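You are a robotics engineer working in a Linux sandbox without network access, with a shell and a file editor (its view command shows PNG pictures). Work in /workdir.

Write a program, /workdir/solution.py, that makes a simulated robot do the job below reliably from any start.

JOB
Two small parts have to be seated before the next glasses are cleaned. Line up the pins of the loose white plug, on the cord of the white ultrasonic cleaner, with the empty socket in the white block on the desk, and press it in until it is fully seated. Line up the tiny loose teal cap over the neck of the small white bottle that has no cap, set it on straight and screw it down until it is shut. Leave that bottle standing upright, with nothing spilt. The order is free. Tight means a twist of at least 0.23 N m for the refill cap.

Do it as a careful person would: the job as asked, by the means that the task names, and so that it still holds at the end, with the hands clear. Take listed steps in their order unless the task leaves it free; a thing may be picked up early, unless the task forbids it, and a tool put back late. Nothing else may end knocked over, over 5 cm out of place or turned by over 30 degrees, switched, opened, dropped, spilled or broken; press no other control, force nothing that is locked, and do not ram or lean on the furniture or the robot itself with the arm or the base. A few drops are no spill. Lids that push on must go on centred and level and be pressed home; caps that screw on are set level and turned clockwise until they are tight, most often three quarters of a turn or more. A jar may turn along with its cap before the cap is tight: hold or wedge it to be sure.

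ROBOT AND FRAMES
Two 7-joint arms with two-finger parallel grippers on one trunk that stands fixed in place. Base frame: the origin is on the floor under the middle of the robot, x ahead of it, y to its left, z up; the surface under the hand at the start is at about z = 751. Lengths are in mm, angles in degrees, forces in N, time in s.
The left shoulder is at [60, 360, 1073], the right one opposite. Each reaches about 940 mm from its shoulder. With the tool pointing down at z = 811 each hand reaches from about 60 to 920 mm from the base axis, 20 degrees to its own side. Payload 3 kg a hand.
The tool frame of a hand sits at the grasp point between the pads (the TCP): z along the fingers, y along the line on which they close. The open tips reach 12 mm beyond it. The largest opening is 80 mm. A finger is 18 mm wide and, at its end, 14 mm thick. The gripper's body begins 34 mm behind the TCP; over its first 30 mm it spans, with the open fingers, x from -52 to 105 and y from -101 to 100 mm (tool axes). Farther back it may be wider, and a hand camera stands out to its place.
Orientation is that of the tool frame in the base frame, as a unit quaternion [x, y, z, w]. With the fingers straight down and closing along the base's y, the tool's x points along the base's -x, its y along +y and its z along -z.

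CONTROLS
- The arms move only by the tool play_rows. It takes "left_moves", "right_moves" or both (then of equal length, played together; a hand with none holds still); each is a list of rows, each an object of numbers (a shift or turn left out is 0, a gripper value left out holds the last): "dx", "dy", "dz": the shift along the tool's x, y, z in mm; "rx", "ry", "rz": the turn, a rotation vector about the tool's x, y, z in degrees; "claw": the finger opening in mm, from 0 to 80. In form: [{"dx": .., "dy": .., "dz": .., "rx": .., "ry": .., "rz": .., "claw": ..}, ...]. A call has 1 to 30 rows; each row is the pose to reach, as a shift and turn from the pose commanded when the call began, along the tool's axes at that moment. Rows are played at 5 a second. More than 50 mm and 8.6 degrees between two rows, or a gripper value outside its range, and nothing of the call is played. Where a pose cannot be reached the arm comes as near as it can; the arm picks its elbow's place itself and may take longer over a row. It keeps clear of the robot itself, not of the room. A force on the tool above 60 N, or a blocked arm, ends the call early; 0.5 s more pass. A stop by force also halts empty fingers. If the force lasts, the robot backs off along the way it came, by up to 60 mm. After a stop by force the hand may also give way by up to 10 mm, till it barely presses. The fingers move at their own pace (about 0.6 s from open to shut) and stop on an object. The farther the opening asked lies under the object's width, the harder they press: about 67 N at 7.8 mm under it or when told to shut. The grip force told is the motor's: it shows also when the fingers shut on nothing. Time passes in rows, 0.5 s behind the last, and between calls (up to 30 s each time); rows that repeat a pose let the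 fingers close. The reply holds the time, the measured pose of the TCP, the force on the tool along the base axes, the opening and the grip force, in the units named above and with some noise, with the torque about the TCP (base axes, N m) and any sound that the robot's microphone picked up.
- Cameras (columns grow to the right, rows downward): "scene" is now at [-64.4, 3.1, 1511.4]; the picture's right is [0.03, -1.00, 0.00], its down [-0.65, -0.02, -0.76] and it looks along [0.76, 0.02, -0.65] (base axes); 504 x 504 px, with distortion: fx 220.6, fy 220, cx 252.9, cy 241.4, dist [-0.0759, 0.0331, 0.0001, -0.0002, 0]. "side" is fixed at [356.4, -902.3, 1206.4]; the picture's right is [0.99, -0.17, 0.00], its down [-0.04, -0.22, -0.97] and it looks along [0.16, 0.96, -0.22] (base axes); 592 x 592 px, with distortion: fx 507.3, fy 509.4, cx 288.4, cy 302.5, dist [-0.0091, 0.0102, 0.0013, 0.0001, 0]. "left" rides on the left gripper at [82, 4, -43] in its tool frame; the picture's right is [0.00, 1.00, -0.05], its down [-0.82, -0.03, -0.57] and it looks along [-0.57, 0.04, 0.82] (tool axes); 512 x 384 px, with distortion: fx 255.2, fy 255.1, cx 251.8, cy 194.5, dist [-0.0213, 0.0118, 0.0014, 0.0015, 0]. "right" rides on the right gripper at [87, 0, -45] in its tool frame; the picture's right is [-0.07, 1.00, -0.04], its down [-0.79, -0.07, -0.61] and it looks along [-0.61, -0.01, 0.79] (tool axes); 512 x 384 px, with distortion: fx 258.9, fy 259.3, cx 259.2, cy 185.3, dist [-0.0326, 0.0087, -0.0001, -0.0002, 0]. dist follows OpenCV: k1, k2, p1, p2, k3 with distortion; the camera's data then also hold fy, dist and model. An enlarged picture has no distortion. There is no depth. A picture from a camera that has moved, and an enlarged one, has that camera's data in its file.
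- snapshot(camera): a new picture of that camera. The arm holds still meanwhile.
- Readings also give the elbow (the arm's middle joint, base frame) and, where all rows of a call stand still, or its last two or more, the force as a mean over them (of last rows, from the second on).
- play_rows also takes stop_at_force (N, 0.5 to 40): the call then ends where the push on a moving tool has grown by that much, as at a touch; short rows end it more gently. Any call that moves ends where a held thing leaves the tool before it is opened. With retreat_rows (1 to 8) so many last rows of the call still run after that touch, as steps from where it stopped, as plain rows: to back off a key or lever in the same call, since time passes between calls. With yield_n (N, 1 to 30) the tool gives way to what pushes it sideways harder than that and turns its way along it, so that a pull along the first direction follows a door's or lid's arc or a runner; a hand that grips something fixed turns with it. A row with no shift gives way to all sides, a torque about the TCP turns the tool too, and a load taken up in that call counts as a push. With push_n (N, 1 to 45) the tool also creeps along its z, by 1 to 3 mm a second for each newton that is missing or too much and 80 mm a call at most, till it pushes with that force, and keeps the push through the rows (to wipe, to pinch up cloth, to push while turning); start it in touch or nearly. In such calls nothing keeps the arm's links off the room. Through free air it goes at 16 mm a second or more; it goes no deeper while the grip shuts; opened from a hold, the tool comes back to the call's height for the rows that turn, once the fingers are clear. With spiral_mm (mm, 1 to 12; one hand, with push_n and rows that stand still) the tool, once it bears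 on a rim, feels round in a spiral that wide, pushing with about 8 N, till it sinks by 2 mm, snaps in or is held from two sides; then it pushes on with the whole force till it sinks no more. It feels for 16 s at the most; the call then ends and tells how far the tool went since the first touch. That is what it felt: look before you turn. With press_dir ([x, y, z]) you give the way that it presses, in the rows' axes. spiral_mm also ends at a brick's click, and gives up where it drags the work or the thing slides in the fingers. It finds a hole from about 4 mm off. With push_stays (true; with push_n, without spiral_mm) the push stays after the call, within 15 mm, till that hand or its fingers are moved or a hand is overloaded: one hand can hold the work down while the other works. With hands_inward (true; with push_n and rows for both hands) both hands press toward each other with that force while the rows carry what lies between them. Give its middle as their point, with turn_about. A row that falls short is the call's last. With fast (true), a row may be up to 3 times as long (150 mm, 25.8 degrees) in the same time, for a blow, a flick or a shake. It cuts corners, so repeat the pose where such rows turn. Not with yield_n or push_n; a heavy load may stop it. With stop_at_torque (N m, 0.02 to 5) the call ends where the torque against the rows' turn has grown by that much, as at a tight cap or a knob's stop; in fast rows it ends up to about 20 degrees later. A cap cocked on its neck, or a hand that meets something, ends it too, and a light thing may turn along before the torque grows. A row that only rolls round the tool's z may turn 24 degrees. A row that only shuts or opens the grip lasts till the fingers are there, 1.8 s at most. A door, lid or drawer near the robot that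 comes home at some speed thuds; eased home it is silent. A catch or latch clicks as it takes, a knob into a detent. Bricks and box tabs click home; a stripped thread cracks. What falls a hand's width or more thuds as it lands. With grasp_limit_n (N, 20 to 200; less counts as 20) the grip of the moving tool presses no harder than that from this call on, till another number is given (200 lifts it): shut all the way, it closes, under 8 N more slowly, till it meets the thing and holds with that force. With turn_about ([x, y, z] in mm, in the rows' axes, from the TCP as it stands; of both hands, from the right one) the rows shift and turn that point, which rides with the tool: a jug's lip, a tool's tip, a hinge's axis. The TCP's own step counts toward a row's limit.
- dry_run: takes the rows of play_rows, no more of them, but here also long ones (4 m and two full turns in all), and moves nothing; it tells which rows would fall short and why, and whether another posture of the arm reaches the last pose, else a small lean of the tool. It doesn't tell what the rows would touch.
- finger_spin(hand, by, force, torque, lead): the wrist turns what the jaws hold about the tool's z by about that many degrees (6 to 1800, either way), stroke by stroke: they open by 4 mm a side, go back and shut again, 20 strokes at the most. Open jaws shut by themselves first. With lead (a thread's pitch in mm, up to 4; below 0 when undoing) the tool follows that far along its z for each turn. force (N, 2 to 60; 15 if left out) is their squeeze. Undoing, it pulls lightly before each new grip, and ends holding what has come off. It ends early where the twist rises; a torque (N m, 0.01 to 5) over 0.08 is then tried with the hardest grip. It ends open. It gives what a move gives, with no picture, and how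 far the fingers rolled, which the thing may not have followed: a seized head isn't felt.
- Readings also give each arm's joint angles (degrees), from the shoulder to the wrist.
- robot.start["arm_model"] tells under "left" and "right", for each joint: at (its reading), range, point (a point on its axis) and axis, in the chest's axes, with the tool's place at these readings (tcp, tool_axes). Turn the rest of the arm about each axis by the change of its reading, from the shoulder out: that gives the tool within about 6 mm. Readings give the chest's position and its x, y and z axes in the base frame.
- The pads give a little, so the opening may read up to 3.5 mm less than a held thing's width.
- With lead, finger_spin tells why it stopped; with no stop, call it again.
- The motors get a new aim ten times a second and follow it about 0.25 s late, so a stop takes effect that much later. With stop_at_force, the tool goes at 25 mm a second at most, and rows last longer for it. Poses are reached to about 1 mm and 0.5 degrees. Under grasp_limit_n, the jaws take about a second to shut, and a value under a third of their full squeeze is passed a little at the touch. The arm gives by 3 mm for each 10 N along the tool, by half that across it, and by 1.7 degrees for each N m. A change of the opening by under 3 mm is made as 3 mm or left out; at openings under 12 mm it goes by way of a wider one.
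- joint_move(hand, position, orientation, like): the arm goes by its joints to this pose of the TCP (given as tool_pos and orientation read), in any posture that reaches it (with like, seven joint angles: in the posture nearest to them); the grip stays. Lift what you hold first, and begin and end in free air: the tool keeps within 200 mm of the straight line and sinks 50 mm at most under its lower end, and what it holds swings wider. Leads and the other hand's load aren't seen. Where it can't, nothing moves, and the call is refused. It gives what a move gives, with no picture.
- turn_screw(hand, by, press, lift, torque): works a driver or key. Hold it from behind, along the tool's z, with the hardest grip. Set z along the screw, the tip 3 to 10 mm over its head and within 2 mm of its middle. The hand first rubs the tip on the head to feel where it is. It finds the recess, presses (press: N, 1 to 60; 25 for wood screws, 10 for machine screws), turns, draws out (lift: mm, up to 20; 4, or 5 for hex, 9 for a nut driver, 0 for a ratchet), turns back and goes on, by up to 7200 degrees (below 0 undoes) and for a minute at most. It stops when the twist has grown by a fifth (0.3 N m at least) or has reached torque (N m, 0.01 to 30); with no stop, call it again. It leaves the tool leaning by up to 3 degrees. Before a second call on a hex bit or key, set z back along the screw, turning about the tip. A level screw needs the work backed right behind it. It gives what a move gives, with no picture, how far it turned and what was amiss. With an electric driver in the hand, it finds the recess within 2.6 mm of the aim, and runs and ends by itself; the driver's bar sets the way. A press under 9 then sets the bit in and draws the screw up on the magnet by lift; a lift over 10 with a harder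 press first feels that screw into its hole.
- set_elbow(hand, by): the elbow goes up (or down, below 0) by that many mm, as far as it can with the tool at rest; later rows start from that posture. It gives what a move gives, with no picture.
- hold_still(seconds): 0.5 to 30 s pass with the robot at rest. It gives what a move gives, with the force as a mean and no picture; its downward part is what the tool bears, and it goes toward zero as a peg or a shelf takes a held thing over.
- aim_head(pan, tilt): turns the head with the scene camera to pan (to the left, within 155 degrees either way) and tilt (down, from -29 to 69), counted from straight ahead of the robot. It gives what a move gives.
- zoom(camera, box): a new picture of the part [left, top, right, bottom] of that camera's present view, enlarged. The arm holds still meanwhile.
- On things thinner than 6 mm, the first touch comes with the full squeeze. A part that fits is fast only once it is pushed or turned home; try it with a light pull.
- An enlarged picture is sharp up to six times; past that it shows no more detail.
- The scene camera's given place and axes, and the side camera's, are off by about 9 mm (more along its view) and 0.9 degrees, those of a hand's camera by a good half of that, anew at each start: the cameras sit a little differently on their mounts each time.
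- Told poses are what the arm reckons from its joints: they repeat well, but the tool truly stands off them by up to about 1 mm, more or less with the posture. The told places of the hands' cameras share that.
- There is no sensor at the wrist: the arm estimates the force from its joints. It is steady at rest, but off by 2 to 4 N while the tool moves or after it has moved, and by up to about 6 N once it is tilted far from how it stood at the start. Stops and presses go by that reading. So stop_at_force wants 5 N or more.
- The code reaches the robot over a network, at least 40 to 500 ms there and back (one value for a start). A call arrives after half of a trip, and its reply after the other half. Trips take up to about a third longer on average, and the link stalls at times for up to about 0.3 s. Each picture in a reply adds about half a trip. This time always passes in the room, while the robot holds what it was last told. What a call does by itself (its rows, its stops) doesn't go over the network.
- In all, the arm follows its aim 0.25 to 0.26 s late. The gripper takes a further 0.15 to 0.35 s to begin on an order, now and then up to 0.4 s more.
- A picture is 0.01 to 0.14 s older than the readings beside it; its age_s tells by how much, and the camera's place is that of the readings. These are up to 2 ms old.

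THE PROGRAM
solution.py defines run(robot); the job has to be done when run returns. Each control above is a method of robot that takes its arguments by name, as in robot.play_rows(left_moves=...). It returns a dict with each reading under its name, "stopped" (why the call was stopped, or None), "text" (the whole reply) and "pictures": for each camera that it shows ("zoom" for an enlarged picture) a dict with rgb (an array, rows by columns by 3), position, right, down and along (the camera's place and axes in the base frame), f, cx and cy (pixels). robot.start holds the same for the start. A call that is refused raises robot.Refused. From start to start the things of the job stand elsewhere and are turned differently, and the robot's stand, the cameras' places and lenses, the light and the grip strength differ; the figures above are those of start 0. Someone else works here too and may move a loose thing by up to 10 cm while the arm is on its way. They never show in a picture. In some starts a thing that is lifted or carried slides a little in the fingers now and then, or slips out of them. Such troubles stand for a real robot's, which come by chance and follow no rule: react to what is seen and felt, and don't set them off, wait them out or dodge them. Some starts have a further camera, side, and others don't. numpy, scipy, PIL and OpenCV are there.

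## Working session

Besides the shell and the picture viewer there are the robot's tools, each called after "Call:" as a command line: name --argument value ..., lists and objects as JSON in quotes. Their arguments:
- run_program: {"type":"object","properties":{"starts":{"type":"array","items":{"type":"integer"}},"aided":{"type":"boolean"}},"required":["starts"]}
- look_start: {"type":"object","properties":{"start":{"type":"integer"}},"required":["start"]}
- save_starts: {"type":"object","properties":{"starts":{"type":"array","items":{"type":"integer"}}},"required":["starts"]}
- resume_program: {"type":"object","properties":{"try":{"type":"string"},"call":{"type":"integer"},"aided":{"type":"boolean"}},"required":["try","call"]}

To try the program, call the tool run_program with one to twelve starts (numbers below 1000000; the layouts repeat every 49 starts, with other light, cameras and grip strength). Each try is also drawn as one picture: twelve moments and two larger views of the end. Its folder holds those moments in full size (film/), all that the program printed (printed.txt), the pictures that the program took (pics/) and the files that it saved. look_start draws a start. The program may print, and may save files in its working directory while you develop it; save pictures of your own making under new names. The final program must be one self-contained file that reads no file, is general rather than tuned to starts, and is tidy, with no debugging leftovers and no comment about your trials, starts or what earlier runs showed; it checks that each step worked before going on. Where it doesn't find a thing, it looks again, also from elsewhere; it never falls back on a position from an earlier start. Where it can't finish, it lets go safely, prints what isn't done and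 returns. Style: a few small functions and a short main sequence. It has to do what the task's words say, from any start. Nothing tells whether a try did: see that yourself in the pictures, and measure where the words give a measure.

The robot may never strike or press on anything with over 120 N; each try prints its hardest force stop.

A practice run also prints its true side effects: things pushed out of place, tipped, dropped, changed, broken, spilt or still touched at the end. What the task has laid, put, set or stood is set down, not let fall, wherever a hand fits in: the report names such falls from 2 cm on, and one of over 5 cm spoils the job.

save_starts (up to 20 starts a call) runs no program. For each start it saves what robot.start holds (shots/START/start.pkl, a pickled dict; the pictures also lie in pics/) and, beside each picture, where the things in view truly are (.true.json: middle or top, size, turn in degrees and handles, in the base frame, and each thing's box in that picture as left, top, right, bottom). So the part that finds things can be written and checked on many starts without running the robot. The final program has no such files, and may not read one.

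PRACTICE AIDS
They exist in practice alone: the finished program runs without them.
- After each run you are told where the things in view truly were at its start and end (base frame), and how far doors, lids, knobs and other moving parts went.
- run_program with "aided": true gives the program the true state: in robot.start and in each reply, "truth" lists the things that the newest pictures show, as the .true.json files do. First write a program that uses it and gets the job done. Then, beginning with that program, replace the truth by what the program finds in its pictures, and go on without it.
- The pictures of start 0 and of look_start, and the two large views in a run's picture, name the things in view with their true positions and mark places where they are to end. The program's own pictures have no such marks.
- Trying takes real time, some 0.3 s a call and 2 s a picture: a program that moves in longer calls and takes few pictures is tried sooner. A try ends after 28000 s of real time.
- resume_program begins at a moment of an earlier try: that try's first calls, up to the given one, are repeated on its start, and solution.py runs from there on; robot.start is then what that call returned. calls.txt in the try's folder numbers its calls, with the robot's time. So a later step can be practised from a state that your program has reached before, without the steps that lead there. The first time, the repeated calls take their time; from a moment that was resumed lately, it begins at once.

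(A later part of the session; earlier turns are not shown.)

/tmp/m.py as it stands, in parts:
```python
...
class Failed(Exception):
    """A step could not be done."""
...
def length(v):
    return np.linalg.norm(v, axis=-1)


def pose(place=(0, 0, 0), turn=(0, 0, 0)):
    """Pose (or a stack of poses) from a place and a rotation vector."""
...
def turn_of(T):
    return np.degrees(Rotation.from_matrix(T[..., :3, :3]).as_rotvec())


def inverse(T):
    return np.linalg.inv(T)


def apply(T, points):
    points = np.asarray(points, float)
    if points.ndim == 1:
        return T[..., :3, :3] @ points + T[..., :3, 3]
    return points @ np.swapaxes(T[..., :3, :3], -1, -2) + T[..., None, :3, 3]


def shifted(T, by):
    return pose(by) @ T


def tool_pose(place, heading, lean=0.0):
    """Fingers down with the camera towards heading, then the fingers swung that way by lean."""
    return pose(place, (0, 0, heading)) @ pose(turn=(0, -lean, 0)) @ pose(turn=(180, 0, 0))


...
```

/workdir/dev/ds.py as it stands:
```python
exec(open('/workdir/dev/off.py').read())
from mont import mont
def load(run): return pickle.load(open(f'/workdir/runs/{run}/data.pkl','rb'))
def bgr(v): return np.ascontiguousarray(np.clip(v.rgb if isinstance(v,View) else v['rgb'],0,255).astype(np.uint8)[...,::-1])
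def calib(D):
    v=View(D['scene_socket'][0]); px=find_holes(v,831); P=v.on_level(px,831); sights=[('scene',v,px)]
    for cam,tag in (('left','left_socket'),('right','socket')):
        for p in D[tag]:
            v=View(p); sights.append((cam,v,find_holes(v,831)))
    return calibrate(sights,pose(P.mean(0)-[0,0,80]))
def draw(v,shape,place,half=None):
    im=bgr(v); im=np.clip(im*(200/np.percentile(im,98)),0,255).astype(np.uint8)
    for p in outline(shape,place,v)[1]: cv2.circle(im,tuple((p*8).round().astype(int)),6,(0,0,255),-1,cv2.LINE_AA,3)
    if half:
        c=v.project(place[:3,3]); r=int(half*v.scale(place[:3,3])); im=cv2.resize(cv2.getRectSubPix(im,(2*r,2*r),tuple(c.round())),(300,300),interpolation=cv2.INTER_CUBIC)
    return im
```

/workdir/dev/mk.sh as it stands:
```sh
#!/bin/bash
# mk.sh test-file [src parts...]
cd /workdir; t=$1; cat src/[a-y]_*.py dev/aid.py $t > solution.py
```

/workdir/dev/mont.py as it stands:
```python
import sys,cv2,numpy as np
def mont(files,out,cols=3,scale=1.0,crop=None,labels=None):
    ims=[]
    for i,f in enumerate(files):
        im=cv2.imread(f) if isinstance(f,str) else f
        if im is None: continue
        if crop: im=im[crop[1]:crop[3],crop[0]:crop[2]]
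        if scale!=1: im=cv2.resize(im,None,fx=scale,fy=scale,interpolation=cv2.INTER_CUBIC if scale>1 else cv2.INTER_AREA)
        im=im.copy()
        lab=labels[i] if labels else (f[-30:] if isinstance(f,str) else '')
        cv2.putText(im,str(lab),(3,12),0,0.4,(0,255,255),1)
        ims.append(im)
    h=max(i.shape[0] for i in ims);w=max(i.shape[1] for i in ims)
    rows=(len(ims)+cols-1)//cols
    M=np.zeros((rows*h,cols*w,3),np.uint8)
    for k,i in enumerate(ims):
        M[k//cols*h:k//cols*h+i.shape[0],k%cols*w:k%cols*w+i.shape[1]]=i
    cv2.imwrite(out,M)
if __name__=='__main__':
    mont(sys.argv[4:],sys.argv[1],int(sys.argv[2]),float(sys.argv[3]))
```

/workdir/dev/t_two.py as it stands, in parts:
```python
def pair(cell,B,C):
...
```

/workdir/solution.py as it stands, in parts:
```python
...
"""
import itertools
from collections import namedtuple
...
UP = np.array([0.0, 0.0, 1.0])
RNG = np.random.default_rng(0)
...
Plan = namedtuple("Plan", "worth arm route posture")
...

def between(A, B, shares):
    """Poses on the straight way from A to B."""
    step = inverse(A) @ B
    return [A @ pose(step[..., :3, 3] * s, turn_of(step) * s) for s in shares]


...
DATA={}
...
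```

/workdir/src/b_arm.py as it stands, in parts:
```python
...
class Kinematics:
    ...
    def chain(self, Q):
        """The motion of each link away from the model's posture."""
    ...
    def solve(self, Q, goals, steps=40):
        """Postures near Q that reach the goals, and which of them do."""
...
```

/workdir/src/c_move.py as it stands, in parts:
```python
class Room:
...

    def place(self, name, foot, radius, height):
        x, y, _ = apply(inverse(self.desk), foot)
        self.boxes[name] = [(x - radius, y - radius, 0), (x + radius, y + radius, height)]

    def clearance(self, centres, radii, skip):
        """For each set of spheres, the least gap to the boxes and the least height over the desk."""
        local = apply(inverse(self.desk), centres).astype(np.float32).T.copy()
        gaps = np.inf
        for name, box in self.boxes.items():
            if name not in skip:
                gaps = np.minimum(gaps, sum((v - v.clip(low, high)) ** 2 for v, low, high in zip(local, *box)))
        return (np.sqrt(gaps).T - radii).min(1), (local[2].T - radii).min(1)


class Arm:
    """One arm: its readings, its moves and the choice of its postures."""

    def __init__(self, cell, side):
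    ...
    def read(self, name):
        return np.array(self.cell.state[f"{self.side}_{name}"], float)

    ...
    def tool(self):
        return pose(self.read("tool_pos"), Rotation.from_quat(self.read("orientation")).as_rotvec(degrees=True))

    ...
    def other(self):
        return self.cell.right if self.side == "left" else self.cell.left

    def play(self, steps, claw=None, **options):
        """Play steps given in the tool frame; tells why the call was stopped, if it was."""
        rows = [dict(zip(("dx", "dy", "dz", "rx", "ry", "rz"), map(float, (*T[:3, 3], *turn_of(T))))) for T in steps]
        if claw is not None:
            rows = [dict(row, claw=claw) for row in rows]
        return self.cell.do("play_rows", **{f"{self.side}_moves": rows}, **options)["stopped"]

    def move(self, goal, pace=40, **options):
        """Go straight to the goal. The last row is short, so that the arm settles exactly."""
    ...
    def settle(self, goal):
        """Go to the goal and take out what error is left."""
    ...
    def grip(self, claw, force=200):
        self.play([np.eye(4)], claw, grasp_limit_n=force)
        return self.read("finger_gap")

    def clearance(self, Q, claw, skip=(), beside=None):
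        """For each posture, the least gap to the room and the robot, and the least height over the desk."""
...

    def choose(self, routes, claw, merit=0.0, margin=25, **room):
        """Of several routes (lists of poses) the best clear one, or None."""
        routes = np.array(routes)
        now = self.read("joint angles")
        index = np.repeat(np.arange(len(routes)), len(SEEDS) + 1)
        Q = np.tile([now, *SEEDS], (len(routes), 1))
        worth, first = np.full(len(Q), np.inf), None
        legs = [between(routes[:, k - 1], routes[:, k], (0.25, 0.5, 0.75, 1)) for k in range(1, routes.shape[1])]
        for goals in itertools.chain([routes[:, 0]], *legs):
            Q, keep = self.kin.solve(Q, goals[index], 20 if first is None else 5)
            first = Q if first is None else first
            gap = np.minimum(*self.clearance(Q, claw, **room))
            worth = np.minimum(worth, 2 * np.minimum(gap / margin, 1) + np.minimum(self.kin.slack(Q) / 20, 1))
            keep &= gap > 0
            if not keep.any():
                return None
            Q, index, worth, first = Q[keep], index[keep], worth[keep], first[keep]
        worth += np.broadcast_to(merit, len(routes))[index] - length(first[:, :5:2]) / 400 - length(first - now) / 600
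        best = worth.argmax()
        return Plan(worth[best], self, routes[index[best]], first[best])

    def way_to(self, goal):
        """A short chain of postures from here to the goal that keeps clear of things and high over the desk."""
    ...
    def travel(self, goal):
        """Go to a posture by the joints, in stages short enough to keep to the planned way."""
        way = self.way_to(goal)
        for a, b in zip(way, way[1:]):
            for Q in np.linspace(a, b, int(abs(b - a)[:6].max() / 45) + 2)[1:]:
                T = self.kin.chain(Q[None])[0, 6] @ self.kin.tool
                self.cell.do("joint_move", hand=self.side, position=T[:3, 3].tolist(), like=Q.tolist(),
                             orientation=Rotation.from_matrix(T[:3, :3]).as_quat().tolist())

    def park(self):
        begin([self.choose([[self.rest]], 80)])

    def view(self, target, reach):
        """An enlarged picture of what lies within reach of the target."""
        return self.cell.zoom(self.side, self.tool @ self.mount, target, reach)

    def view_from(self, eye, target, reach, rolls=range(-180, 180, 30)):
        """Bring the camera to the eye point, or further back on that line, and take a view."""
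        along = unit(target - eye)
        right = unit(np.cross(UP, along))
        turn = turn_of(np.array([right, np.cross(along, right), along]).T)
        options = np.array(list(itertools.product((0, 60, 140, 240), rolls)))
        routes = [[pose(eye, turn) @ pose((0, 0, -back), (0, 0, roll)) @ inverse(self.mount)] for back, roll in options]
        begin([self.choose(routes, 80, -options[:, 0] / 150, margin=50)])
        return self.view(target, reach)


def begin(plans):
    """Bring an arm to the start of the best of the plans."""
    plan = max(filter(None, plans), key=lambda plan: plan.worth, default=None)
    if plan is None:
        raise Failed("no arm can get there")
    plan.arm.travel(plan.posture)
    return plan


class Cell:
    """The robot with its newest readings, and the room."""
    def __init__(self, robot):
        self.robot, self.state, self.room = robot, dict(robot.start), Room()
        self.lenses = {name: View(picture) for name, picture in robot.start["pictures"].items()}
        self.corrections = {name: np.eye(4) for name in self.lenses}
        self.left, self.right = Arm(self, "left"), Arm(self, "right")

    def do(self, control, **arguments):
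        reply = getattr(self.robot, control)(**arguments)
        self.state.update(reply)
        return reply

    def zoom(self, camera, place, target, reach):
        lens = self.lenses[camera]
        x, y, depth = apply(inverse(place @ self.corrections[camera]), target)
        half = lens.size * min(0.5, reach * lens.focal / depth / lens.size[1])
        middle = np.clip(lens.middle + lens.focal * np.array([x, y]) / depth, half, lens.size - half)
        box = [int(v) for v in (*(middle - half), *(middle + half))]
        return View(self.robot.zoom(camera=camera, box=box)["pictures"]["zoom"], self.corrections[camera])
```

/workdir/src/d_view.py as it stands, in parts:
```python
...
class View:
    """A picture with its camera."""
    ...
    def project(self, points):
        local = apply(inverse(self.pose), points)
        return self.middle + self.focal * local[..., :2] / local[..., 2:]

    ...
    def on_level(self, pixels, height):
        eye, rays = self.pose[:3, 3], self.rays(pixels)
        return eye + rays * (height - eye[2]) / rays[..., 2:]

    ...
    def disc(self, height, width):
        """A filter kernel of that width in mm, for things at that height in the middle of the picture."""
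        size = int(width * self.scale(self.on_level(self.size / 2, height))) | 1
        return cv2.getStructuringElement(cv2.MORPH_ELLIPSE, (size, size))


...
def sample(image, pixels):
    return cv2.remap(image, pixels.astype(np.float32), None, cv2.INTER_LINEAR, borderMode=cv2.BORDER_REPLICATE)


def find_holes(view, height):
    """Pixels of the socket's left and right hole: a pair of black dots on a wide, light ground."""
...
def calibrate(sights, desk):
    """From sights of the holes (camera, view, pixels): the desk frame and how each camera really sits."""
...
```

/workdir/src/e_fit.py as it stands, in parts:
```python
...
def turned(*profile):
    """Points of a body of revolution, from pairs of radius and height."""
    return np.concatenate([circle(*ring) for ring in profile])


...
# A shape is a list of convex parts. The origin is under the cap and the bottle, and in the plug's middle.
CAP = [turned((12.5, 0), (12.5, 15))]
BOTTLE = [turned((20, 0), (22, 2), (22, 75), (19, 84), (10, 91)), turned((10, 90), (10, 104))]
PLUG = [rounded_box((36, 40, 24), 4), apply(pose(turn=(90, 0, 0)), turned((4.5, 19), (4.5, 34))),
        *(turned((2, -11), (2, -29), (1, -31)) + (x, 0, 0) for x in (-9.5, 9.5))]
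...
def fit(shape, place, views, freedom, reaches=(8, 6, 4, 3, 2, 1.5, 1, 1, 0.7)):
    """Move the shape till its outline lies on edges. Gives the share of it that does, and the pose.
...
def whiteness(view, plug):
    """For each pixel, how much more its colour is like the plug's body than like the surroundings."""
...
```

View /tmp/m.png

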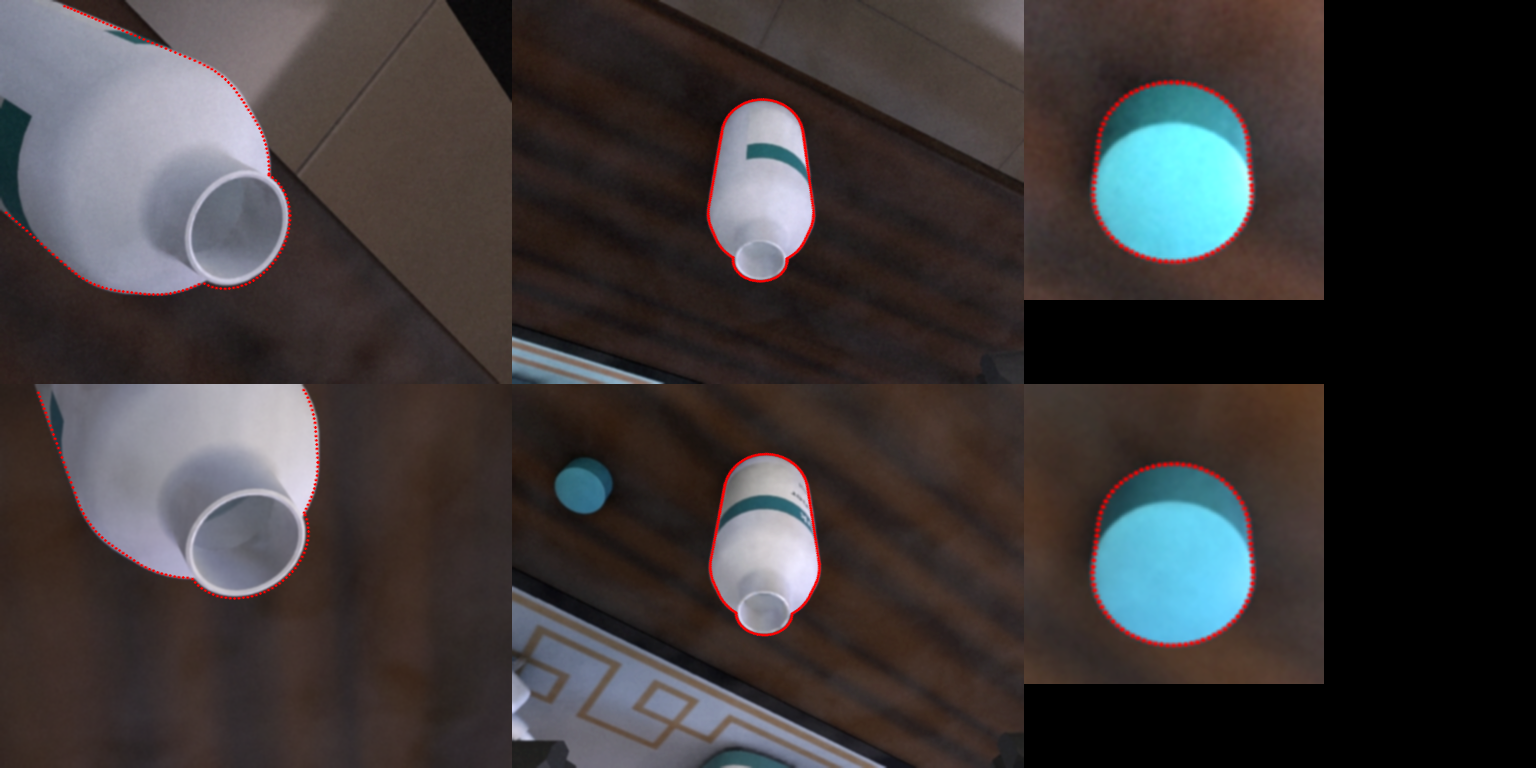

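```bash
cd /workdir && python3 - <<'EOF'
s=open('src/e_fit.py').read()
s=s.replace("CAP = [turned((12.5, 0), (12.5, 15))]","CAP = [turned((12.1, 0), (12.1, 14), (11.3, 15.2))]")
s=s.replace("turned((20, 0), (22, 2), (22, 75), (19, 84), (10, 91)), turned((10, 90), (10, 104))","turned((19.5, 0), (22.1, 2.6), (22.1, 75.5), (19, 84.3), (9.7, 91)), turned((9.7, 90), (9.7, 104))")
s+='''def blobs(view, signal, height, narrow, wide):
    """Places at that height where a patch between two widths stands out in the signal, the strongest first."""
    small, large = (cv2.morphologyEx(signal, cv2.MORPH_OPEN, view.disc(height, size)) for size in (narrow, wide))
    peaks = cv2.GaussianBlur(small - large, view.disc(height, 2 * narrow).shape, 0)
    rows, columns = np.nonzero((peaks == cv2.dilate(peaks, view.disc(height, wide))) & (peaks > 2))
    return view.on_level(np.c_[columns, rows][np.argsort(-peaks[rows, columns])], height)


'''
open('src/e_fit.py','w').write(s)
EOF
python3 /tmp/c.py | grep cap; cat > /tmp/c2.py <<'EOF'
exec(open('/workdir/dev/ds.py').read())
R=['019_start0','019_start20','019_start28','019_start38']
for r in R:
    D=load(r); desk,corr=calib(D); T=D['truth']; z=desk[2,3]; I=inverse(desk)
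    v=View(D['scene_front'][0],corr['scene']); m=View(D['scene_mat'][0],corr['scene']); t=time.time()
    for name,w,sig,h,a,b,shape in (('refill cap',v,(-1,1,0),8,14,45,CAP),('refill bottle',v,(1,0,0),60,22,70,BOTTLE),('ultrasonic cleaner plug',m,(1,0,0),28,18,70,None),('ultrasonic cleaner plug',View(D['mat'][3],corr['right']),(1,0,0),28,18,70,None)):
        c=np.array(T[name][0]['centre']); B=blobs(w,w.rgb@np.float32(sig),z+h,a,b)
        print(r,name[-6:],[(int(length((p-c)[:2])),*apply(I,p)[:2].astype(int).tolist(),shape and fit(shape,pose(p-UP*h),[w],(8,8,0,0,0,0),(20,15,10,8,6,4,3,3)).share.round(2).item()) for p in B[:5]])
    print(time.time()-t)
EOF
python3 /tmp/c2.py
```

```text
019_start0 refill cap [(0.99, array([-0.57, -0.89,  0.55])), (0.99, array([-0.13, -1.03,  0.76])), (0.99, array([0.15, 0.11, 0.23]))]
019_start20 refill cap [(0.99, array([-0.78, -1.18,  1.89])), (0.99, array([ 0.58, -1.48,  1.68])), (0.99, array([-0.06,  0.15,  2.87]))]
019_start28 refill cap [(0.99, array([-1.61,  0.35,  1.1 ])), (0.99, array([-0.65,  0.06,  1.34])), (0.99, array([-1.61,  0.71,  1.78]))]
019_start38 refill cap [(0.99, array([-0.36,  0.48,  3.2 ])), (0.99, array([ 0.86, -0.41,  2.99])), (0.99, array([-0.87,  1.51,  2.28]))]
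019_start0 ll cap [(4, -367, 126, 0.99), (177, -259, 266, 0.97), (138, -242, 77, 0.78), (137, -259, 209, 0.96), (112, -258, 129, 0.98)]
019_start0 bottle [(511, -783, -8, 0.77), (4, -497, 415, 1.0), (592, -7, 745, 0.77), (277, -224, 440, 0.42), (280, -225, 363, 0.45)]
019_start0 r plug [(321, 38, 17, None), (356, 39, -37, None), (116, -184, 312, None), (164, -188, 363, None), (114, -287, 298, None)]
019_start0 r plug [(348, 24, -40, None), (391, 79, 451, None), (94, -269, 285, None), (255, -55, 395, None), (115, -335, 234, None)]
0.5231547355651855
019_start20 ll cap [(1, -370, 129, 0.99), (1133, 391, 967, 0.0), (720, 345, 44, 0.73), (867, 390, -287, 0.86), (953, 474, -314, 0.74)]
019_start20 bottle [(8, -411, 213, 1.0), (266, -234, 401, 0.5), (212, -237, 321, 0.75), (627, 11, 666, 0.85), (481, -295, 674, 0.69)]
019_start20 r plug [(180, -387, 218, None), (317, 40, -35, None), (291, 41, 23, None), (195, -174, 325, None), (3, -223, 136, None)]
019_start20 r plug [(290, 16, -21, None), (528, 159, 498, None), (7, -232, 133, None), (153, -341, 238, None), (201, -223, 338, None)]
0.5232279300689697
019_start28 ll cap [(5, -369, 126, 0.99), (1114, 425, 902, 0.76), (840, 364, -273, 0.92), (759, 381, 60, 0.3), (815, 398, 383, 0.0)]
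019_start28 bottle [(9, -481, 80, 1.0), (758, 12, 645, 0.66), (395, -219, 366, 0.46), (349, -237, 318, 0.74), (485, -216, 478, 0.66)]
019_start28 r plug [(220, 42, 23, None), (261, 39, -32, None), (157, -171, 324, None), (400, 200, -68, None), (5, -113, 172, None)]
019_start28 r plug [(266, -352, 53, None), (8, -120, 169, None), (207, -234, 347, None), (182, 15, 50, None), (189, -271, 284, None)]
0.5601718425750732
019_start38 ll cap [(5, -373, 123, 0.99), (703, -147, 783, 0.98), (592, -56, 617, 0.34), (151, -255, 210, 0.86), (139, -243, 75, 0.75)]
019_start38 bottle [(11, -393, 279, 1.0), (350, -737, 357, 0.52), (201, -224, 370, 0.53), (168, -238, 321, 0.75), (247, -221, 442, 0.44)]
019_start38 r plug [(237, -370, 304, None), (289, 35, -31, None), (258, 34, 26, None), (4, -197, 147, None), (435, 186, -65, None)]
019_start38 r plug [(288, 30, -35, None), (505, 175, 485, None), (193, -344, 267, None), (172, -268, 299, None), (15, -184, 132, None)]
0.568303108215332
```

```bash
cd /workdir && python3 - <<'EOF'
s=open('src/c_move.py').read()
s=s.replace('''    def place(self, name, foot''','''    def at(self, *point):
        return apply(self.desk, point)

    def place(self, name, foot''')
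s=s.replace('''        return (np.sqrt(gaps).T - radii).min(1), (local[2].T - radii).min(1)
''','''        return (np.sqrt(gaps).T - radii).min(1), (local[2].T - radii).min(1)

    def hides(self, target, eye):
        line = np.linspace(target, eye, 100)[None]
        return self.clearance(line, 0, skip=("glasses", "temples", "jug"))[0][0] <= 0
''')
i=s.index("    def view_from"); j=s.index("def begin")
s=s[:i]+'''    def aim(self, target, side, slope, distance, rolls=range(-180, 180, 30)):
        """Point the camera at the target from about that side, slope and distance; tells whether it could."""
        for back, drop, swing in itertools.product((0, 70, 160), (0, 12, -12), (0, 20, -20)):
            camera = pose(target, (side + swing + 90) * UP) @ pose(turn=(drop - slope - 90, 0, 0))
            camera = camera @ pose((0, 0, -distance - back))
            if not self.cell.room.hides(target, camera[:3, 3]):
                routes = [[camera @ pose(turn=roll * UP) @ inverse(self.mount)] for roll in rolls]
                plan = self.choose(routes, 80, margin=50, least=20, floor=90)
                if plan:
                    self.travel(plan.posture)
                    return True
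        return False

    def withdraw(self, claw, way=80):
        """Let go and draw back along the fingers."""
        self.grip(claw)
        self.move(self.tool @ pose((0, 0, -way)), 15)


'''+s[j:]
s=s.replace("merit=0.0, margin=25, **room):","merit=0.0, margin=25, least=0, floor=0, **room):")
s=s.replace('''            gap = np.minimum(*self.clearance(Q, claw, **room))
''','''            gap, height = self.clearance(Q, claw, **room)
            gap = np.minimum(gap, height - floor)
''').replace("keep &= gap > 0","keep &= gap > least")
s=s.replace('''        way = self.way_to(goal)
        for a, b in zip(way, way[1:]):
            for Q in np.linspace(a, b, int(abs(b - a)[:6].max() / 45) + 2)[1:]:
                T = self.kin.chain(Q[None])[0, 6] @ self.kin.tool
                self.cell.do("joint_move", hand=self.side, position=T[:3, 3].tolist(), like=Q.tolist(),
                             orientation=Rotation.from_matrix(T[:3, :3]).as_quat().tolist())
''','''        for stride in (45, 25, 25):
            way = self.way_to(goal)
            stages = [np.linspace(a, b, int(abs(b - a)[:6].max() / stride) + 2)[1:] for a, b in zip(way, way[1:])]
            with contextlib.suppress(Failed):
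                for Q in np.concatenate(stages):
                    T = self.kin.chain(Q[None])[0, 6] @ self.kin.tool
                    self.cell.do("joint_move", hand=self.side, position=T[:3, 3].tolist(), like=Q.tolist(),
                                 orientation=Rotation.from_matrix(T[:3, :3]).as_quat().tolist())
                return
        raise Failed("the arm did not get where it should")
''')
s=s.replace('''        reply = getattr(self.robot, control)(**arguments)
        self.state.update(reply)
        return reply
''','''        try:
            reply = getattr(self.robot, control)(**arguments)
        except self.robot.Refused as refusal:
            raise Failed(f"{control} was refused: {refusal}") from None
        self.state.update(reply)
        return reply

    def turn_head(self, pan, tilt):
        self.do("aim_head", pan=pan, tilt=tilt)
        self.lenses["scene"] = View(self.do("snapshot", camera="scene")["pictures"]["scene"])

    def view(self, target, reach):
        """An enlarged picture from the head of what lies within reach of the target."""
        return self.zoom("scene", self.lenses["scene"].pose, target, reach)
''').replace('View(self.robot.zoom(camera=camera, box=box)["pictures"]','View(self.do("zoom", camera=camera, box=box)["pictures"]')
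s=s.replace('''self.left, self.right = Arm(self, "left"), Arm(self, "right")''','''self.arms = self.left, self.right = Arm(self, "left"), Arm(self, "right")''')
open('src/c_move.py','w').write(s)
s=open('src/a_head.py').read().replace("import itertools","import contextlib\nimport itertools")
open('src/a_head.py','w').write(s)
s=open('src/e_fit.py').read().replace("turned((12.1, 0), (12.1, 14), (11.3, 15.2))","turned((12.2, 0), (12.2, 14), (11.4, 15.2))")
open('src/e_fit.py','w').write(s)
EOF
cat > src/f_find.py <<'EOF'
# ---------------------------------------------------------------- finding things

def survey(cell):
    """Find the socket, and with it the desk frame and the true seats of the cameras."""
    for arm in cell.arms:
        arm.move(arm.rest)
    height = 751 + 80
    for pan, y in ((0, -170), (-20, -400), (10, 100)):
        cell.turn_head(pan, 45)
        view = cell.view((870, y, height), 260)
        holes = find_holes(view, height)
        if holes is not None:
            break
    else:
        raise Failed("the socket was not found")
    sights = [("scene", view, holes)]
    cell.room.desk = pose(view.on_level(holes, height).mean(0) - 80 * UP)
    cell.room.boxes["bottle"] = [(-620, -80, 0), (-220, 600, 110)]
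    for arm in (cell.right, cell.left):
        for side, slope, distance, roll in ((185, 40, 330, 0), (230, 35, 220, -75), (150, 35, 220, 75),
                                            (180, 25, 160, 180), (190, 55, 240, 180)):
            target = cell.room.at(0, 0, 80)
            if arm.aim(target, side, slope, distance, (roll, roll - 30, roll + 30)):
                view = arm.view(target, 70)
                holes = find_holes(view, target[2])
                if holes is not None:
                    sights.append((arm.side, view, holes))
                    cell.room.desk, corrections = calibrate(sights, cell.room.desk)
        arm.park()
        if sum(sight[0] == arm.side for sight in sights) < 2:
            raise Failed("the socket could not be seen from near by")
    cell.corrections = corrections
    cell.turn_head(0, 45)


def spots(cell, low, high, colour, height, narrow, wide):
    """Where a thing may be in a part of the desk, with the camera that shows it: the head's, then a hand's."""
    room, low, high = cell.room, np.array(low), np.array(high)
    middle = room.at(*(low + high) / 2, height)
    for arm in cell.arms:
        arm.park()
    for camera, side in ((cell, None), (cell.right, 250), (cell.right, 130)):
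        if side is None or camera.aim(middle, side, 60, 420):
            view = camera.view(middle, max(high - low) / 2)
            for place in blobs(view, view.rgb @ np.float32(colour), middle[2], narrow, wide)[:9]:
                local = apply(inverse(room.desk), place)[:2]
                if all(local > low) and all(local < high) and not room.hides(place, view.pose[:3, 3]):
                    yield camera, place


def measure(camera, shape, foot, rise=4):
    """The fit of an upright thing that stands near that point; rise is how far its height may be off."""
    height = shape[-1][:, 2].max()
    view = camera.view(foot + height / 2 * UP, 35 + height / 2.5)
    place = fit(shape, pose(foot), [view], (8, 8, 0, 0, 0, 0), (18, 14, 10, 7, 5)).place
    return fit(shape, place, [view], (4, 4, rise, 0, 0, 0), (4, 3, 2, 1.5, 1.5, 1.2, 1.2, 1.2))


def find_bottle(cell):
    cell.room.boxes.pop("bottle", None)
    for camera, place in spots(cell, (-630, -100), (-210, 610), (1, 0, 0), 60, 22, 70):
        share, place = measure(camera, BOTTLE, place - 60 * UP, rise=0)
        if share > 0.65:
            cell.room.place("bottle", place[:3, 3], 26, 110)
            return place[:3, 3]
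    raise Failed("no standing bottle was found")


def find_cap(cell):
    for camera, place in spots(cell, (-630, -150), (-150, 610), (-1, 1, 0), 8, 14, 45):
        share, place = measure(camera, CAP, place - 8 * UP, rise=0)
        if share > 0.75:
            return place[:3, 3]
    raise Failed("the cap was not found")


def confirm(arm, shape, foot, slack):
    """The exact foot of a thing, by a look from the hand just before it is touched."""
    share, place = measure(arm, shape, foot)
    if share < 0.6 or length(place[:3, 3] - foot) > slack:
        raise Failed("a thing is no longer where it was seen")
    return place[:3, 3]


def fit_plug(views, middle, desk_height):
    """The plug's pose: first its body, then the side with the cord and the face with the pins."""
    free = (5, 5, 5, 10, 10, 10)
    turns = Rotation.random(40, random_state=RNG).as_rotvec(degrees=True)
    body = max((fit(PLUG[:1], pose(middle + RNG.normal(size=3) * 4, turn), views, free, (12, 9, 9, 6, 4, 4, 2, 1.2))
                for turn in turns), key=lambda found: found.share).place
    white = [whiteness(view, body) for view in views]
    options = []
    for spin, flip in itertools.product((0, 90, 180, 270), (0, 180)):
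        place = body @ pose(turn=spin * UP) @ pose(turn=(0, flip, 0))
        share, place = fit(PLUG, place, views, free, (4, 3, 2, 1.5, 1.5, 1.2))
        sleeve = apply(place, [(0, -y, 0) for y in range(27, 39)])
        cord = np.mean([sample(w, view.project(sleeve[None])) for view, w in zip(views, white)])
        lowest = apply(place, np.concatenate(PLUG))[:, 2].min() - desk_height - 1
        options.append(Fit(share + cord / 2 + place[2, 2] / 20 - max(0, abs(lowest) - 4) / 40, place))
    return max(options, key=lambda found: found.share)


def trace_cord(room, views, plug):
    """Points of the cord that stand off the desk near the plug: those that look white from all sides."""
    grid = np.mgrid[-130:130:3, -130:130:3, 9:140:3].reshape(3, -1, 44).transpose(1, 2, 0)
    grid = grid + (*plug[:2, 3], room.desk[2, 3])
    votes = 0
    for view in views:
        white = cv2.dilate(cv2.medianBlur(whiteness(view, plug), 5), np.ones((3, 3)))
        vote = np.clip(white * 6 - 1.5, -1.5, 1)
        cv2.fillConvexPoly(vote, cv2.convexHull(view.project(apply(plug, PLUG[0] * 1.15)).astype(np.int32)), 0)
        vote[[0, -1]] = vote[:, [0, -1]] = 0
        votes = votes + sample(vote, view.project(grid))
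    points = grid[votes > 2.2]
    return points[room.clearance(points[:, None], 12, skip=("glasses", "temples"))[0] > 0]


def find_plug(cell):
    """The pose of the loose plug and points of its cord."""
    arm, room = cell.right, cell.room
    for _, place in spots(cell, (-420, -80), (90, 340), (1, 0, 0), 28, 18, 70):
        near, wide = [], []
        for side, slope in ((250, 45), (190, 75), (185, 40), (125, 50)):
            if arm.aim(place, side, slope, 250):
                near.append(arm.view(place, 60))
                wide.append(arm.view(place + 25 * UP, 140))
        if len(near) > 1:
            share, plug = fit_plug(near, place, room.desk[2, 3])
            if share > 0.75:
                return plug, trace_cord(room, wide, plug)
    raise Failed("the plug was not found")


EOF
cat > src/g_cap.py <<'EOF'
# ---------------------------------------------------------------- the cap

def hook(arm, held, mouth, heading, turn):
    """Catch the neck with one side of the cap's rim, level the cap and lower it; tells whether it sank on."""
    def at(out, depth, tilt):
        rim = pose(mouth, heading * UP) @ pose((10.3 + out, 0, -depth), (0, tilt, 0))
        return rim @ pose((-10.3, 0, 0), (turn - heading) * UP) @ inverse(held)

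    arm.settle(at(2.8, -6, 18))
    path = ((2.8, -2, 18), (2.8, 2, 18), (2.8, 2, 18), (0, 2, 18), (-1.5, 2, 18), (-2.2, 2.3, 12), (-2.8, 2.6, 6),
            (-3.3, 3, 0), (-3.3, 3, 0))
    before = arm.read("wrist_force")[2]
    arm.play([inverse(arm.tool) @ at(*step) for step in path])
    if arm.read("wrist_force")[2] - before < 6:
        arm.move(at(-2, 13, 0), 2, stop_at_force=7)
    return (arm.tool @ held)[2, 3] < mouth[2] - 4


def seat_cap(arm, held, bottle, heading):
    """Set the held cap on the neck, each new try at a slightly different turn."""
    home = bottle
    for turn in (0, 10, -10, 5, -5, 15, 2, 12, -8, 7, -3, -13):
        arm.move(tool_pose(bottle + 150 * UP, heading), 20)
        bottle = confirm(arm, BOTTLE, bottle, 25)
        if arm.read("finger_gap") < 20:
            raise Failed("the cap slipped out of the fingers")
        cap = arm.tool @ held
        cap = fit(CAP, cap, [arm.view(cap[:3, 3], 30)], (0.1, 0.3, 3, 0, 0.5, 0), (6, 4, 3, 2, 1.5, 1)).place
        held = inverse(arm.tool) @ cap
        towards_home = heading if (bottle - home) @ arm.tool[:3, 0] > -6 else heading + 180
        if hook(arm, held, bottle + 104 * UP, towards_home, turn):
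            return
    raise Failed("the cap did not go on the neck")


def set_cap(cell):
    """Pick the cap up and set it on the bottle."""
    bottle, cap = find_bottle(cell), find_cap(cell)
    stops = ((cap, 130, 0), (cap, 16, 0), (cap, 130, 0), (bottle, 150, 0), (bottle, 122, 18), (bottle, 122, -18))
    routes = [[tool_pose(foot + z * UP, heading, lean) for foot, z, lean in stops] for heading in range(0, 360, 20)]
    _, arm, route, _ = begin([arm.choose(routes, 50, margin=12) for arm in cell.arms])
    heading = heading_of(route[0])
    arm.grip(50)
    arm.move(tool_pose(confirm(arm, CAP, cap, 25) + 60 * UP, heading), 20)
    cap = confirm(arm, CAP, cap, 25)
    grasp = tool_pose(cap + 16 * UP, heading)
    arm.approach(grasp)
    try:
        if not 22 < arm.grip(0) < 28:
            raise Failed("the fingers missed the cap")
        held = inverse(arm.tool) @ pose(cap)
        arm.move(shifted(grasp, 125 * UP), 20)
        seat_cap(arm, held, bottle, heading)
    except Failed:
        if arm.read("finger_gap") > 10:
            arm.put_back([shifted(arm.tool, 25 * UP), shifted(grasp, 125 * UP), grasp])
        raise
    finally:
        arm.withdraw(50)


def plan_screwing(cell, bottle):
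    """Plans for one hand to hold the bottle from the side and the other to turn the cap from across it."""
    holds = []
    for arm, heading in itertools.product(cell.arms, range(0, 360, 15)):
        grips = [tool_pose(bottle + z * UP, heading, lean) @ pose((0, 0, -3)) for lean, z in ((84, 62), (78, 57), (70, 50))]
        plan = arm.choose([[g @ pose((50, 0, -80)), g @ pose((10, 0, -55)), g] for g in grips], 70, margin=15, skip=["bottle"])
        holds += [plan] if plan else []
    options = list(itertools.product((50, 62), (245, 225, 205, 185, 165), (60, 30)))
    pairs = []
    for hold in sorted(holds, key=lambda plan: -plan.worth):
        routes = []
        for lean, across, stroke in options:
            turn = [tool_pose(bottle + 108 * UP, heading_of(hold.route[0]) + across - a, lean) for a in (0, stroke)]
            routes.append([turn[0] @ pose((0, 0, -60)), *turn])
        beside = hold.arm.kin.solve(hold.posture[None], hold.route[-1])[0][0]
        turn = hold.arm.other.choose(routes, 40, [o[2] / 50 for o in options], 20, skip=["bottle"], beside=beside)
        pairs += [(hold, turn)] if turn else []
        if len(pairs) == 8:
            break
    if not pairs:
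        raise Failed("there is no room for both hands at the bottle")
    return max(pairs, key=lambda pair: pair[0].worth + pair[1].worth)


def stroke(arm, turns, squeeze, enough):
    """Turn the cap by each of the turns till the twist is enough, and let go. Gives the twist that it bore."""
    def twist():
        return -arm.other.read("ft_torque")[2]

    arm.grip(0, squeeze)
    down, start = -arm.tool[2, :3], twist()
    for turn in turns:
        steps = [pose(turn=down * a) for a in np.linspace(0, turn, int(turn / 7) + 2)[1:]]
        arm.play(steps, **(dict(push_n=6, press_dir=down.tolist()) if turn > 5 else {}))
        if twist() - start > enough:
            break
    loaded = twist()
    arm.grip(38)
    return min(loaded - start, loaded - twist())


def screw_cap(cell):
    """Hold the bottle and turn the cap down till it is tight."""
    seen = find_bottle(cell)
    hold, turn = plan_screwing(cell, seen)
    holder, arm = hold.arm, turn.arm
    sweep = length(turn_of(inverse(turn.route[1]) @ turn.route[2]))
    with contextlib.ExitStack() as afterwards:
        holder.grip(70)
        holder.travel(hold.posture)
        holder.move(shifted(hold.route[1], confirm(holder, BOTTLE, seen, 25) - seen), 15)
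        bottle = confirm(holder, BOTTLE, seen, 25)
        afterwards.callback(holder.move, hold.route[0], 15)
        afterwards.callback(holder.withdraw, 70, 50)
        holder.approach(shifted(hold.route[2], bottle - seen))
        if not 38 < holder.grip(0, 45) < 47:
            raise Failed("the fingers missed the bottle")
        arm.grip(38)
        arm.travel(turn.posture)
        grasp = shifted(turn.route[1], confirm(arm, CAP, bottle + 96 * UP, 9) - seen - 95 * UP)
        afterwards.callback(arm.park)
        afterwards.callback(arm.withdraw, 38, 60)
        arm.approach(grasp)
        for _ in range(int(800 / sweep)):
            twist = stroke(arm, [sweep], 22, 1)
            if twist > 0.1:
                arm.move(grasp)
                if stroke(arm, [1] * 14, 45, 0.45) > 0.3:
                    return
            grasp = shifted(grasp, -sweep / 180 * UP)
            arm.move(grasp)
    raise Failed("the cap did not become tight")


EOF
python3 - <<'EOF'
s=open('/workdir/src/c_move.py').read()
s=s.replace('''    def withdraw(self''','''    def approach(self, goal):
        """Go to the goal gently; on meeting something, go back."""
        start = self.tool
        if self.move(goal, 5, stop_at_force=12):
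            self.move(start, 15)
            raise Failed("the hand met something on its way")
        self.settle(goal)

    def put_back(self, way):
        """Carry what is held along the way and lower it at the end till it touches."""
        for goal in way[:-1] + [shifted(way[-1], 20 * UP)]:
            self.move(goal, 20)
        self.move(way[-1], 3, stop_at_force=7)

    def withdraw(self''')
s=s.replace('''        begin([self.choose([[self.rest]], 80)])
''','''        if length((self.tool - self.rest)[:3, 3]) > 20:
            begin([self.choose([[self.rest]], 80)])
''')
open('/workdir/src/c_move.py','w').write(s)
s=open('/workdir/src/a_head.py').read()
s=s.replace('''def between(''','''def heading_of(tool):
    return np.degrees(np.arctan2(tool[0, 1], -tool[1, 1]))


def between(''')
open('/workdir/src/a_head.py','w').write(s)
EOF
cat > dev/aid.py <<'EOF'
import pickle, time, traceback
np.set_printoptions(precision=2,suppress=True,linewidth=220)
LOG=open('log.txt','w'); CALLS=open('long.txt','w'); DATA={}; CELL=[]; DEPTH=[0]
def log(*a):
    print(*a,file=LOG,flush=True); print(*a,file=CALLS,flush=True)
def tr(cell=None): return {k:v[-1] for k,v in DATA.get('truth',{}).items()}
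def brief(x):
    if isinstance(x,Fit): return 'Fit(%.2f %s)'%(x.share,brief(x.place))
    if isinstance(x,Plan): return 'Plan(%.2f %s %s %s)'%(x.worth,x.arm.side,x.posture.round(),brief(x.route[-1]))
    if isinstance(x,np.ndarray) and x.shape==(4,4): return '%s z%s h%.0f'%(x[:3,3].round(1),x[:3,2].round(2),heading_of(x))
    if isinstance(x,np.ndarray) and x.size>12: return 'arr%s'%(x.shape,)
    if isinstance(x,tuple): return ' | '.join(map(brief,x))
    if isinstance(x,float): return '%.2f'%x
    return str(x)
def show(arm,tag,names=()):
    o=arm.cell.state;T=tr();h=arm.side
    log(tag,o['time'],o[h+'_tool_pos'],'F',o[h+'_wrist_force'],'gap',o[h+'_finger_gap'],*[(T[n]['centre'],T[n]['yaw'],T[n]['tilt']) for n in names if n in T])
def pack(v): return dict(rgb=cv2.imencode('.png',v.raw)[1],position=v.pose[:3,3],right=v.pose[:3,0],down=v.pose[:3,1],along=v.pose[:3,2],f=v.focal,cx=v.middle[0],cy=v.middle[1])
def dump(): pickle.dump(DATA,open('data.pkl','wb'))
class Spy:
    def __init__(s,r): s.r=r; s.start=r.start; s.Refused=r.Refused; s.note(r.start); s.n=0
    def note(s,o):
        for t in o.get('truth',[]):
            if t['name']=='refill cap' and t['centre'][1]>380 and t['centre'][2]>800: continue
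            DATA.setdefault('truth',{}).setdefault(t['name'],[]).append(t)
        return o
    def __getattr__(s,n):
        def call(**k):
            s.n+=1
            try: o=s.note(getattr(s.r,n)(**k))
            except s.Refused as e:
                log('REFUSED',s.n,n,e,np.round(k.get('like',0)),np.round(k.get('position',0)),'from',CELL and 'hand' in k and CELL[0].state[k['hand']+'_joint angles']); raise
            h=k.get('hand') or ('left' if 'left_moves' in k else 'right' if 'right_moves' in k else None)
            if h:
                extra=[l[:200] for l in o['text'].split('\n') if not l.startswith(('left_','right_','chest','head','time','right joints','left joints'))]
                line=('   #%d'%s.n,n[:5],h[0],o['time'],o[h+'_tool_pos'],'F',o[h+'_wrist_force'],'Tz',o['left_ft_torque'][2],o['right_ft_torque'][2],'gap',o[h+'_finger_gap'],o[h+'_grasp_force'],np.round(o[h+'_joint angles']),{a:b for a,b in k.items() if a in('push_n','stop_at_force','spiral_mm')} or '',extra or '')
                (log if (extra and n=='play_rows' and 'stop_at_force' not in k) or (o['stopped'] and n!='play_rows') else lambda *a:print(*a,file=CALLS,flush=True))(*line)
            else: print('   #%d'%s.n,n,k.get('camera',''),file=CALLS)
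            return o
        return call
_vi=View.__init__
def _v(s,p,*a): _vi(s,p,*a); s.raw=np.asarray(p['rgb'],np.uint8)
View.__init__=_v
_ci=Cell.__init__
def _c(s,r): _ci(s,Spy(r)); CELL[:]=[s]
Cell.__init__=_c
def trace(name,note=None,owner=None):
    f=getattr(owner,name) if owner else globals().get(name)
    if f is None: return
    def g(*a,**k):
        t=time.process_time()
        try: r=f(*a,**k)
        except Failed as e: log('#%d'%CELL[0].robot.n,name,'FAILED',e); raise
        log('#%d'%CELL[0].robot.n,name,brief(r) if r is not None else '',(note(r,*a,**k) or '') if note else '','(%.0fs)'%(time.process_time()-t) if time.process_time()-t>5 else ''); return r
    setattr(owner,name,g) if owner else globals().__setitem__(name,g)
def store(tag,**k): DATA.setdefault(tag,[]).append(k)
def _sv(r,cell):
    DATA['desk']=cell.room.desk; DATA['corr']=cell.corrections
    return 'socket %s yaw %.1f '%(cell.room.at(11,0,80).round(1),turn_of(cell.room.desk)[2]-90)+' '.join(str(np.r_[c[:3,3],turn_of(c)].round(1)) for c in cell.corrections.values())+' n=%d'%((len(calibrate.r.fun)-18)/4)
trace('survey',_sv)
trace('measure',lambda r,c,s,f,**k:('cap' if s is CAP else 'bottle')+' '+getattr(c,'side','scene'))
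trace('fit_plug',lambda r,v,m,z:store('fit_plug',views=[pack(x) for x in v],middle=m,z=z,r=tuple(r)) or len(v))
trace('trace_cord',lambda r,room,v,p:store('cord',views=[pack(x) for x in v],plug=p,r=r,boxes=dict(room.boxes)))
trace('hook',lambda r,arm,held,mouth,h,t:'held %s turn %d depth %.1f'%(brief(held),t,(arm.tool@held)[2,3]-mouth[2]))
trace('stroke',lambda r,arm,*a:'%s gap %s F %s'%(arm.tool[:3,3].round(1),a[1],arm.other.read('wrist_force')))
for n in ('set_cap','plan_screwing','screw_cap'): trace(n)
def attempt(f,*a):
    try: f(*a); return True
    except Failed as e: log('failed',e)
    except Exception: log(traceback.format_exc())
    finally: dump()
EOF
cat > dev/t1.py <<'EOF'
def run(robot):
    cell=Cell(robot)
    if not attempt(survey,cell): return
    for step in (set_cap,screw_cap):
        for k in range(3):
            if attempt(step,cell): break
        else: break
    attempt(find_plug,cell); attempt(cell.right.park)
EOF
dev/mk.sh dev/t1.py
```

```text
(no output)
```

Call:
run_program --starts '[13,32]'

```text
start 13: the program ran to its end; ended at 6 s after 5 calls; force stops 0; side effects: none; picture: runs/027_start13/film.png
truly, at the start (base frame, mm): ultrasonic cleaner plug middle [746.0, -56.0, 762.0], turned -43.0 degrees; socket middle [909.0, -231.0, 821.0], turned -93.0 degrees; refill bottle middle [535.0, 182.0, 793.0], turned -49.0 degrees; refill cap middle [527.0, -88.0, 748.0], turned -54.0 degrees; cleaner start button middle [679.0, 116.0, 825.0], slid to -0.0 (shut 0.0, open 2.0); cleaner lid middle [743.0, 173.0, 834.0], turned to -0.0 degrees (shut 0.0, open 98.0); refill cap middle [680.0, 480.0, 842.0], turned -110.0 degrees; ultrasonic cleaner middle [732.0, 174.0, 784.0], turned -93.0 degrees; empty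 refill bottle middle [680.0, 480.0, 795.0], turned -110.0 degrees; ultrasonic cleaner cord middle [749.0, -59.0, 771.0]; measuring jug middle [547.0, 569.0, 814.0], turned -93.0 degrees; lens brush middle [749.0, 375.0, 749.0], turned -54.0 degrees
truly, at the end (base frame, mm): ultrasonic cleaner plug middle [746.0, -56.0, 762.0], turned -43.0 degrees; socket middle [909.0, -231.0, 821.0], turned -93.0 degrees; refill bottle middle [535.0, 182.0, 793.0], turned -49.0 degrees; measuring jug middle [547.0, 569.0, 814.0], turned -93.0 degrees
truly, parts that move: cleaner start button slides from 0 (shut) to 2 (open) mm: -0 at the start, -0 to -0 on the way, -0 at the end; cleaner lid turns from 0 (shut) to 98 (open) degrees: -0 at the start, -0 to -0 on the way, -0 at the end

start 32: the program ran to its end; ended at 7 s after 5 calls; force stops 0; side effects: none; picture: runs/027_start32/film.png
truly, at the start (base frame, mm): ultrasonic cleaner plug middle [708.0, -14.0, 774.0], turned -153.0 degrees; socket middle [951.0, -277.0, 837.0], turned -96.0 degrees; refill bottle middle [553.0, 68.0, 809.0], turned -103.0 degrees; cleaner start button middle [736.0, 80.0, 841.0], slid to -0.0 (shut 0.0, open 2.0); cleaner lid middle [803.0, 134.0, 850.0], turned to -0.0 degrees (shut 0.0, open 98.0); keyboard middle [979.0, 37.0, 1046.0], turned -91.0 degrees; ultrasonic cleaner middle [792.0, 135.0, 799.0], turned -96.0 degrees; refill cap middle [590.0, -137.0, 764.0], turned -72.0 degrees; ultrasonic cleaner cord middle [766.0, -30.0, 824.0]; refill cap middle [777.0, 437.0, 858.0], turned -81.0 degrees; lens brush middle [850.0, 306.0, 764.0], turned -40.0 degrees
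truly, at the end (base frame, mm): ultrasonic cleaner plug middle [708.0, -14.0, 774.0], turned -153.0 degrees; socket middle [951.0, -277.0, 837.0], turned -96.0 degrees; refill bottle middle [553.0, 68.0, 809.0], turned -103.0 degrees; measuring jug middle [619.0, 561.0, 829.0], turned -139.0 degrees
truly, parts that move: cleaner start button slides from 0 (shut) to 2 (open) mm: -0 at the start, -0 to -0 on the way, -0 at the end; cleaner lid turns from 0 (shut) to 98 (open) degrees: -0 at the start, -0 to -0 on the way, -0 at the end
```

```bash
cd /workdir; for d in $(ls -d runs/*|tail -2); do echo == $d; cut -c1-250 $d/log.txt; done
```

```text
== runs/027_start13
#5 survey FAILED the socket could not be seen from near by
failed the socket could not be seen from near by
== runs/027_start32
#5 survey FAILED the socket could not be seen from near by
failed the socket could not be seen from near by
```

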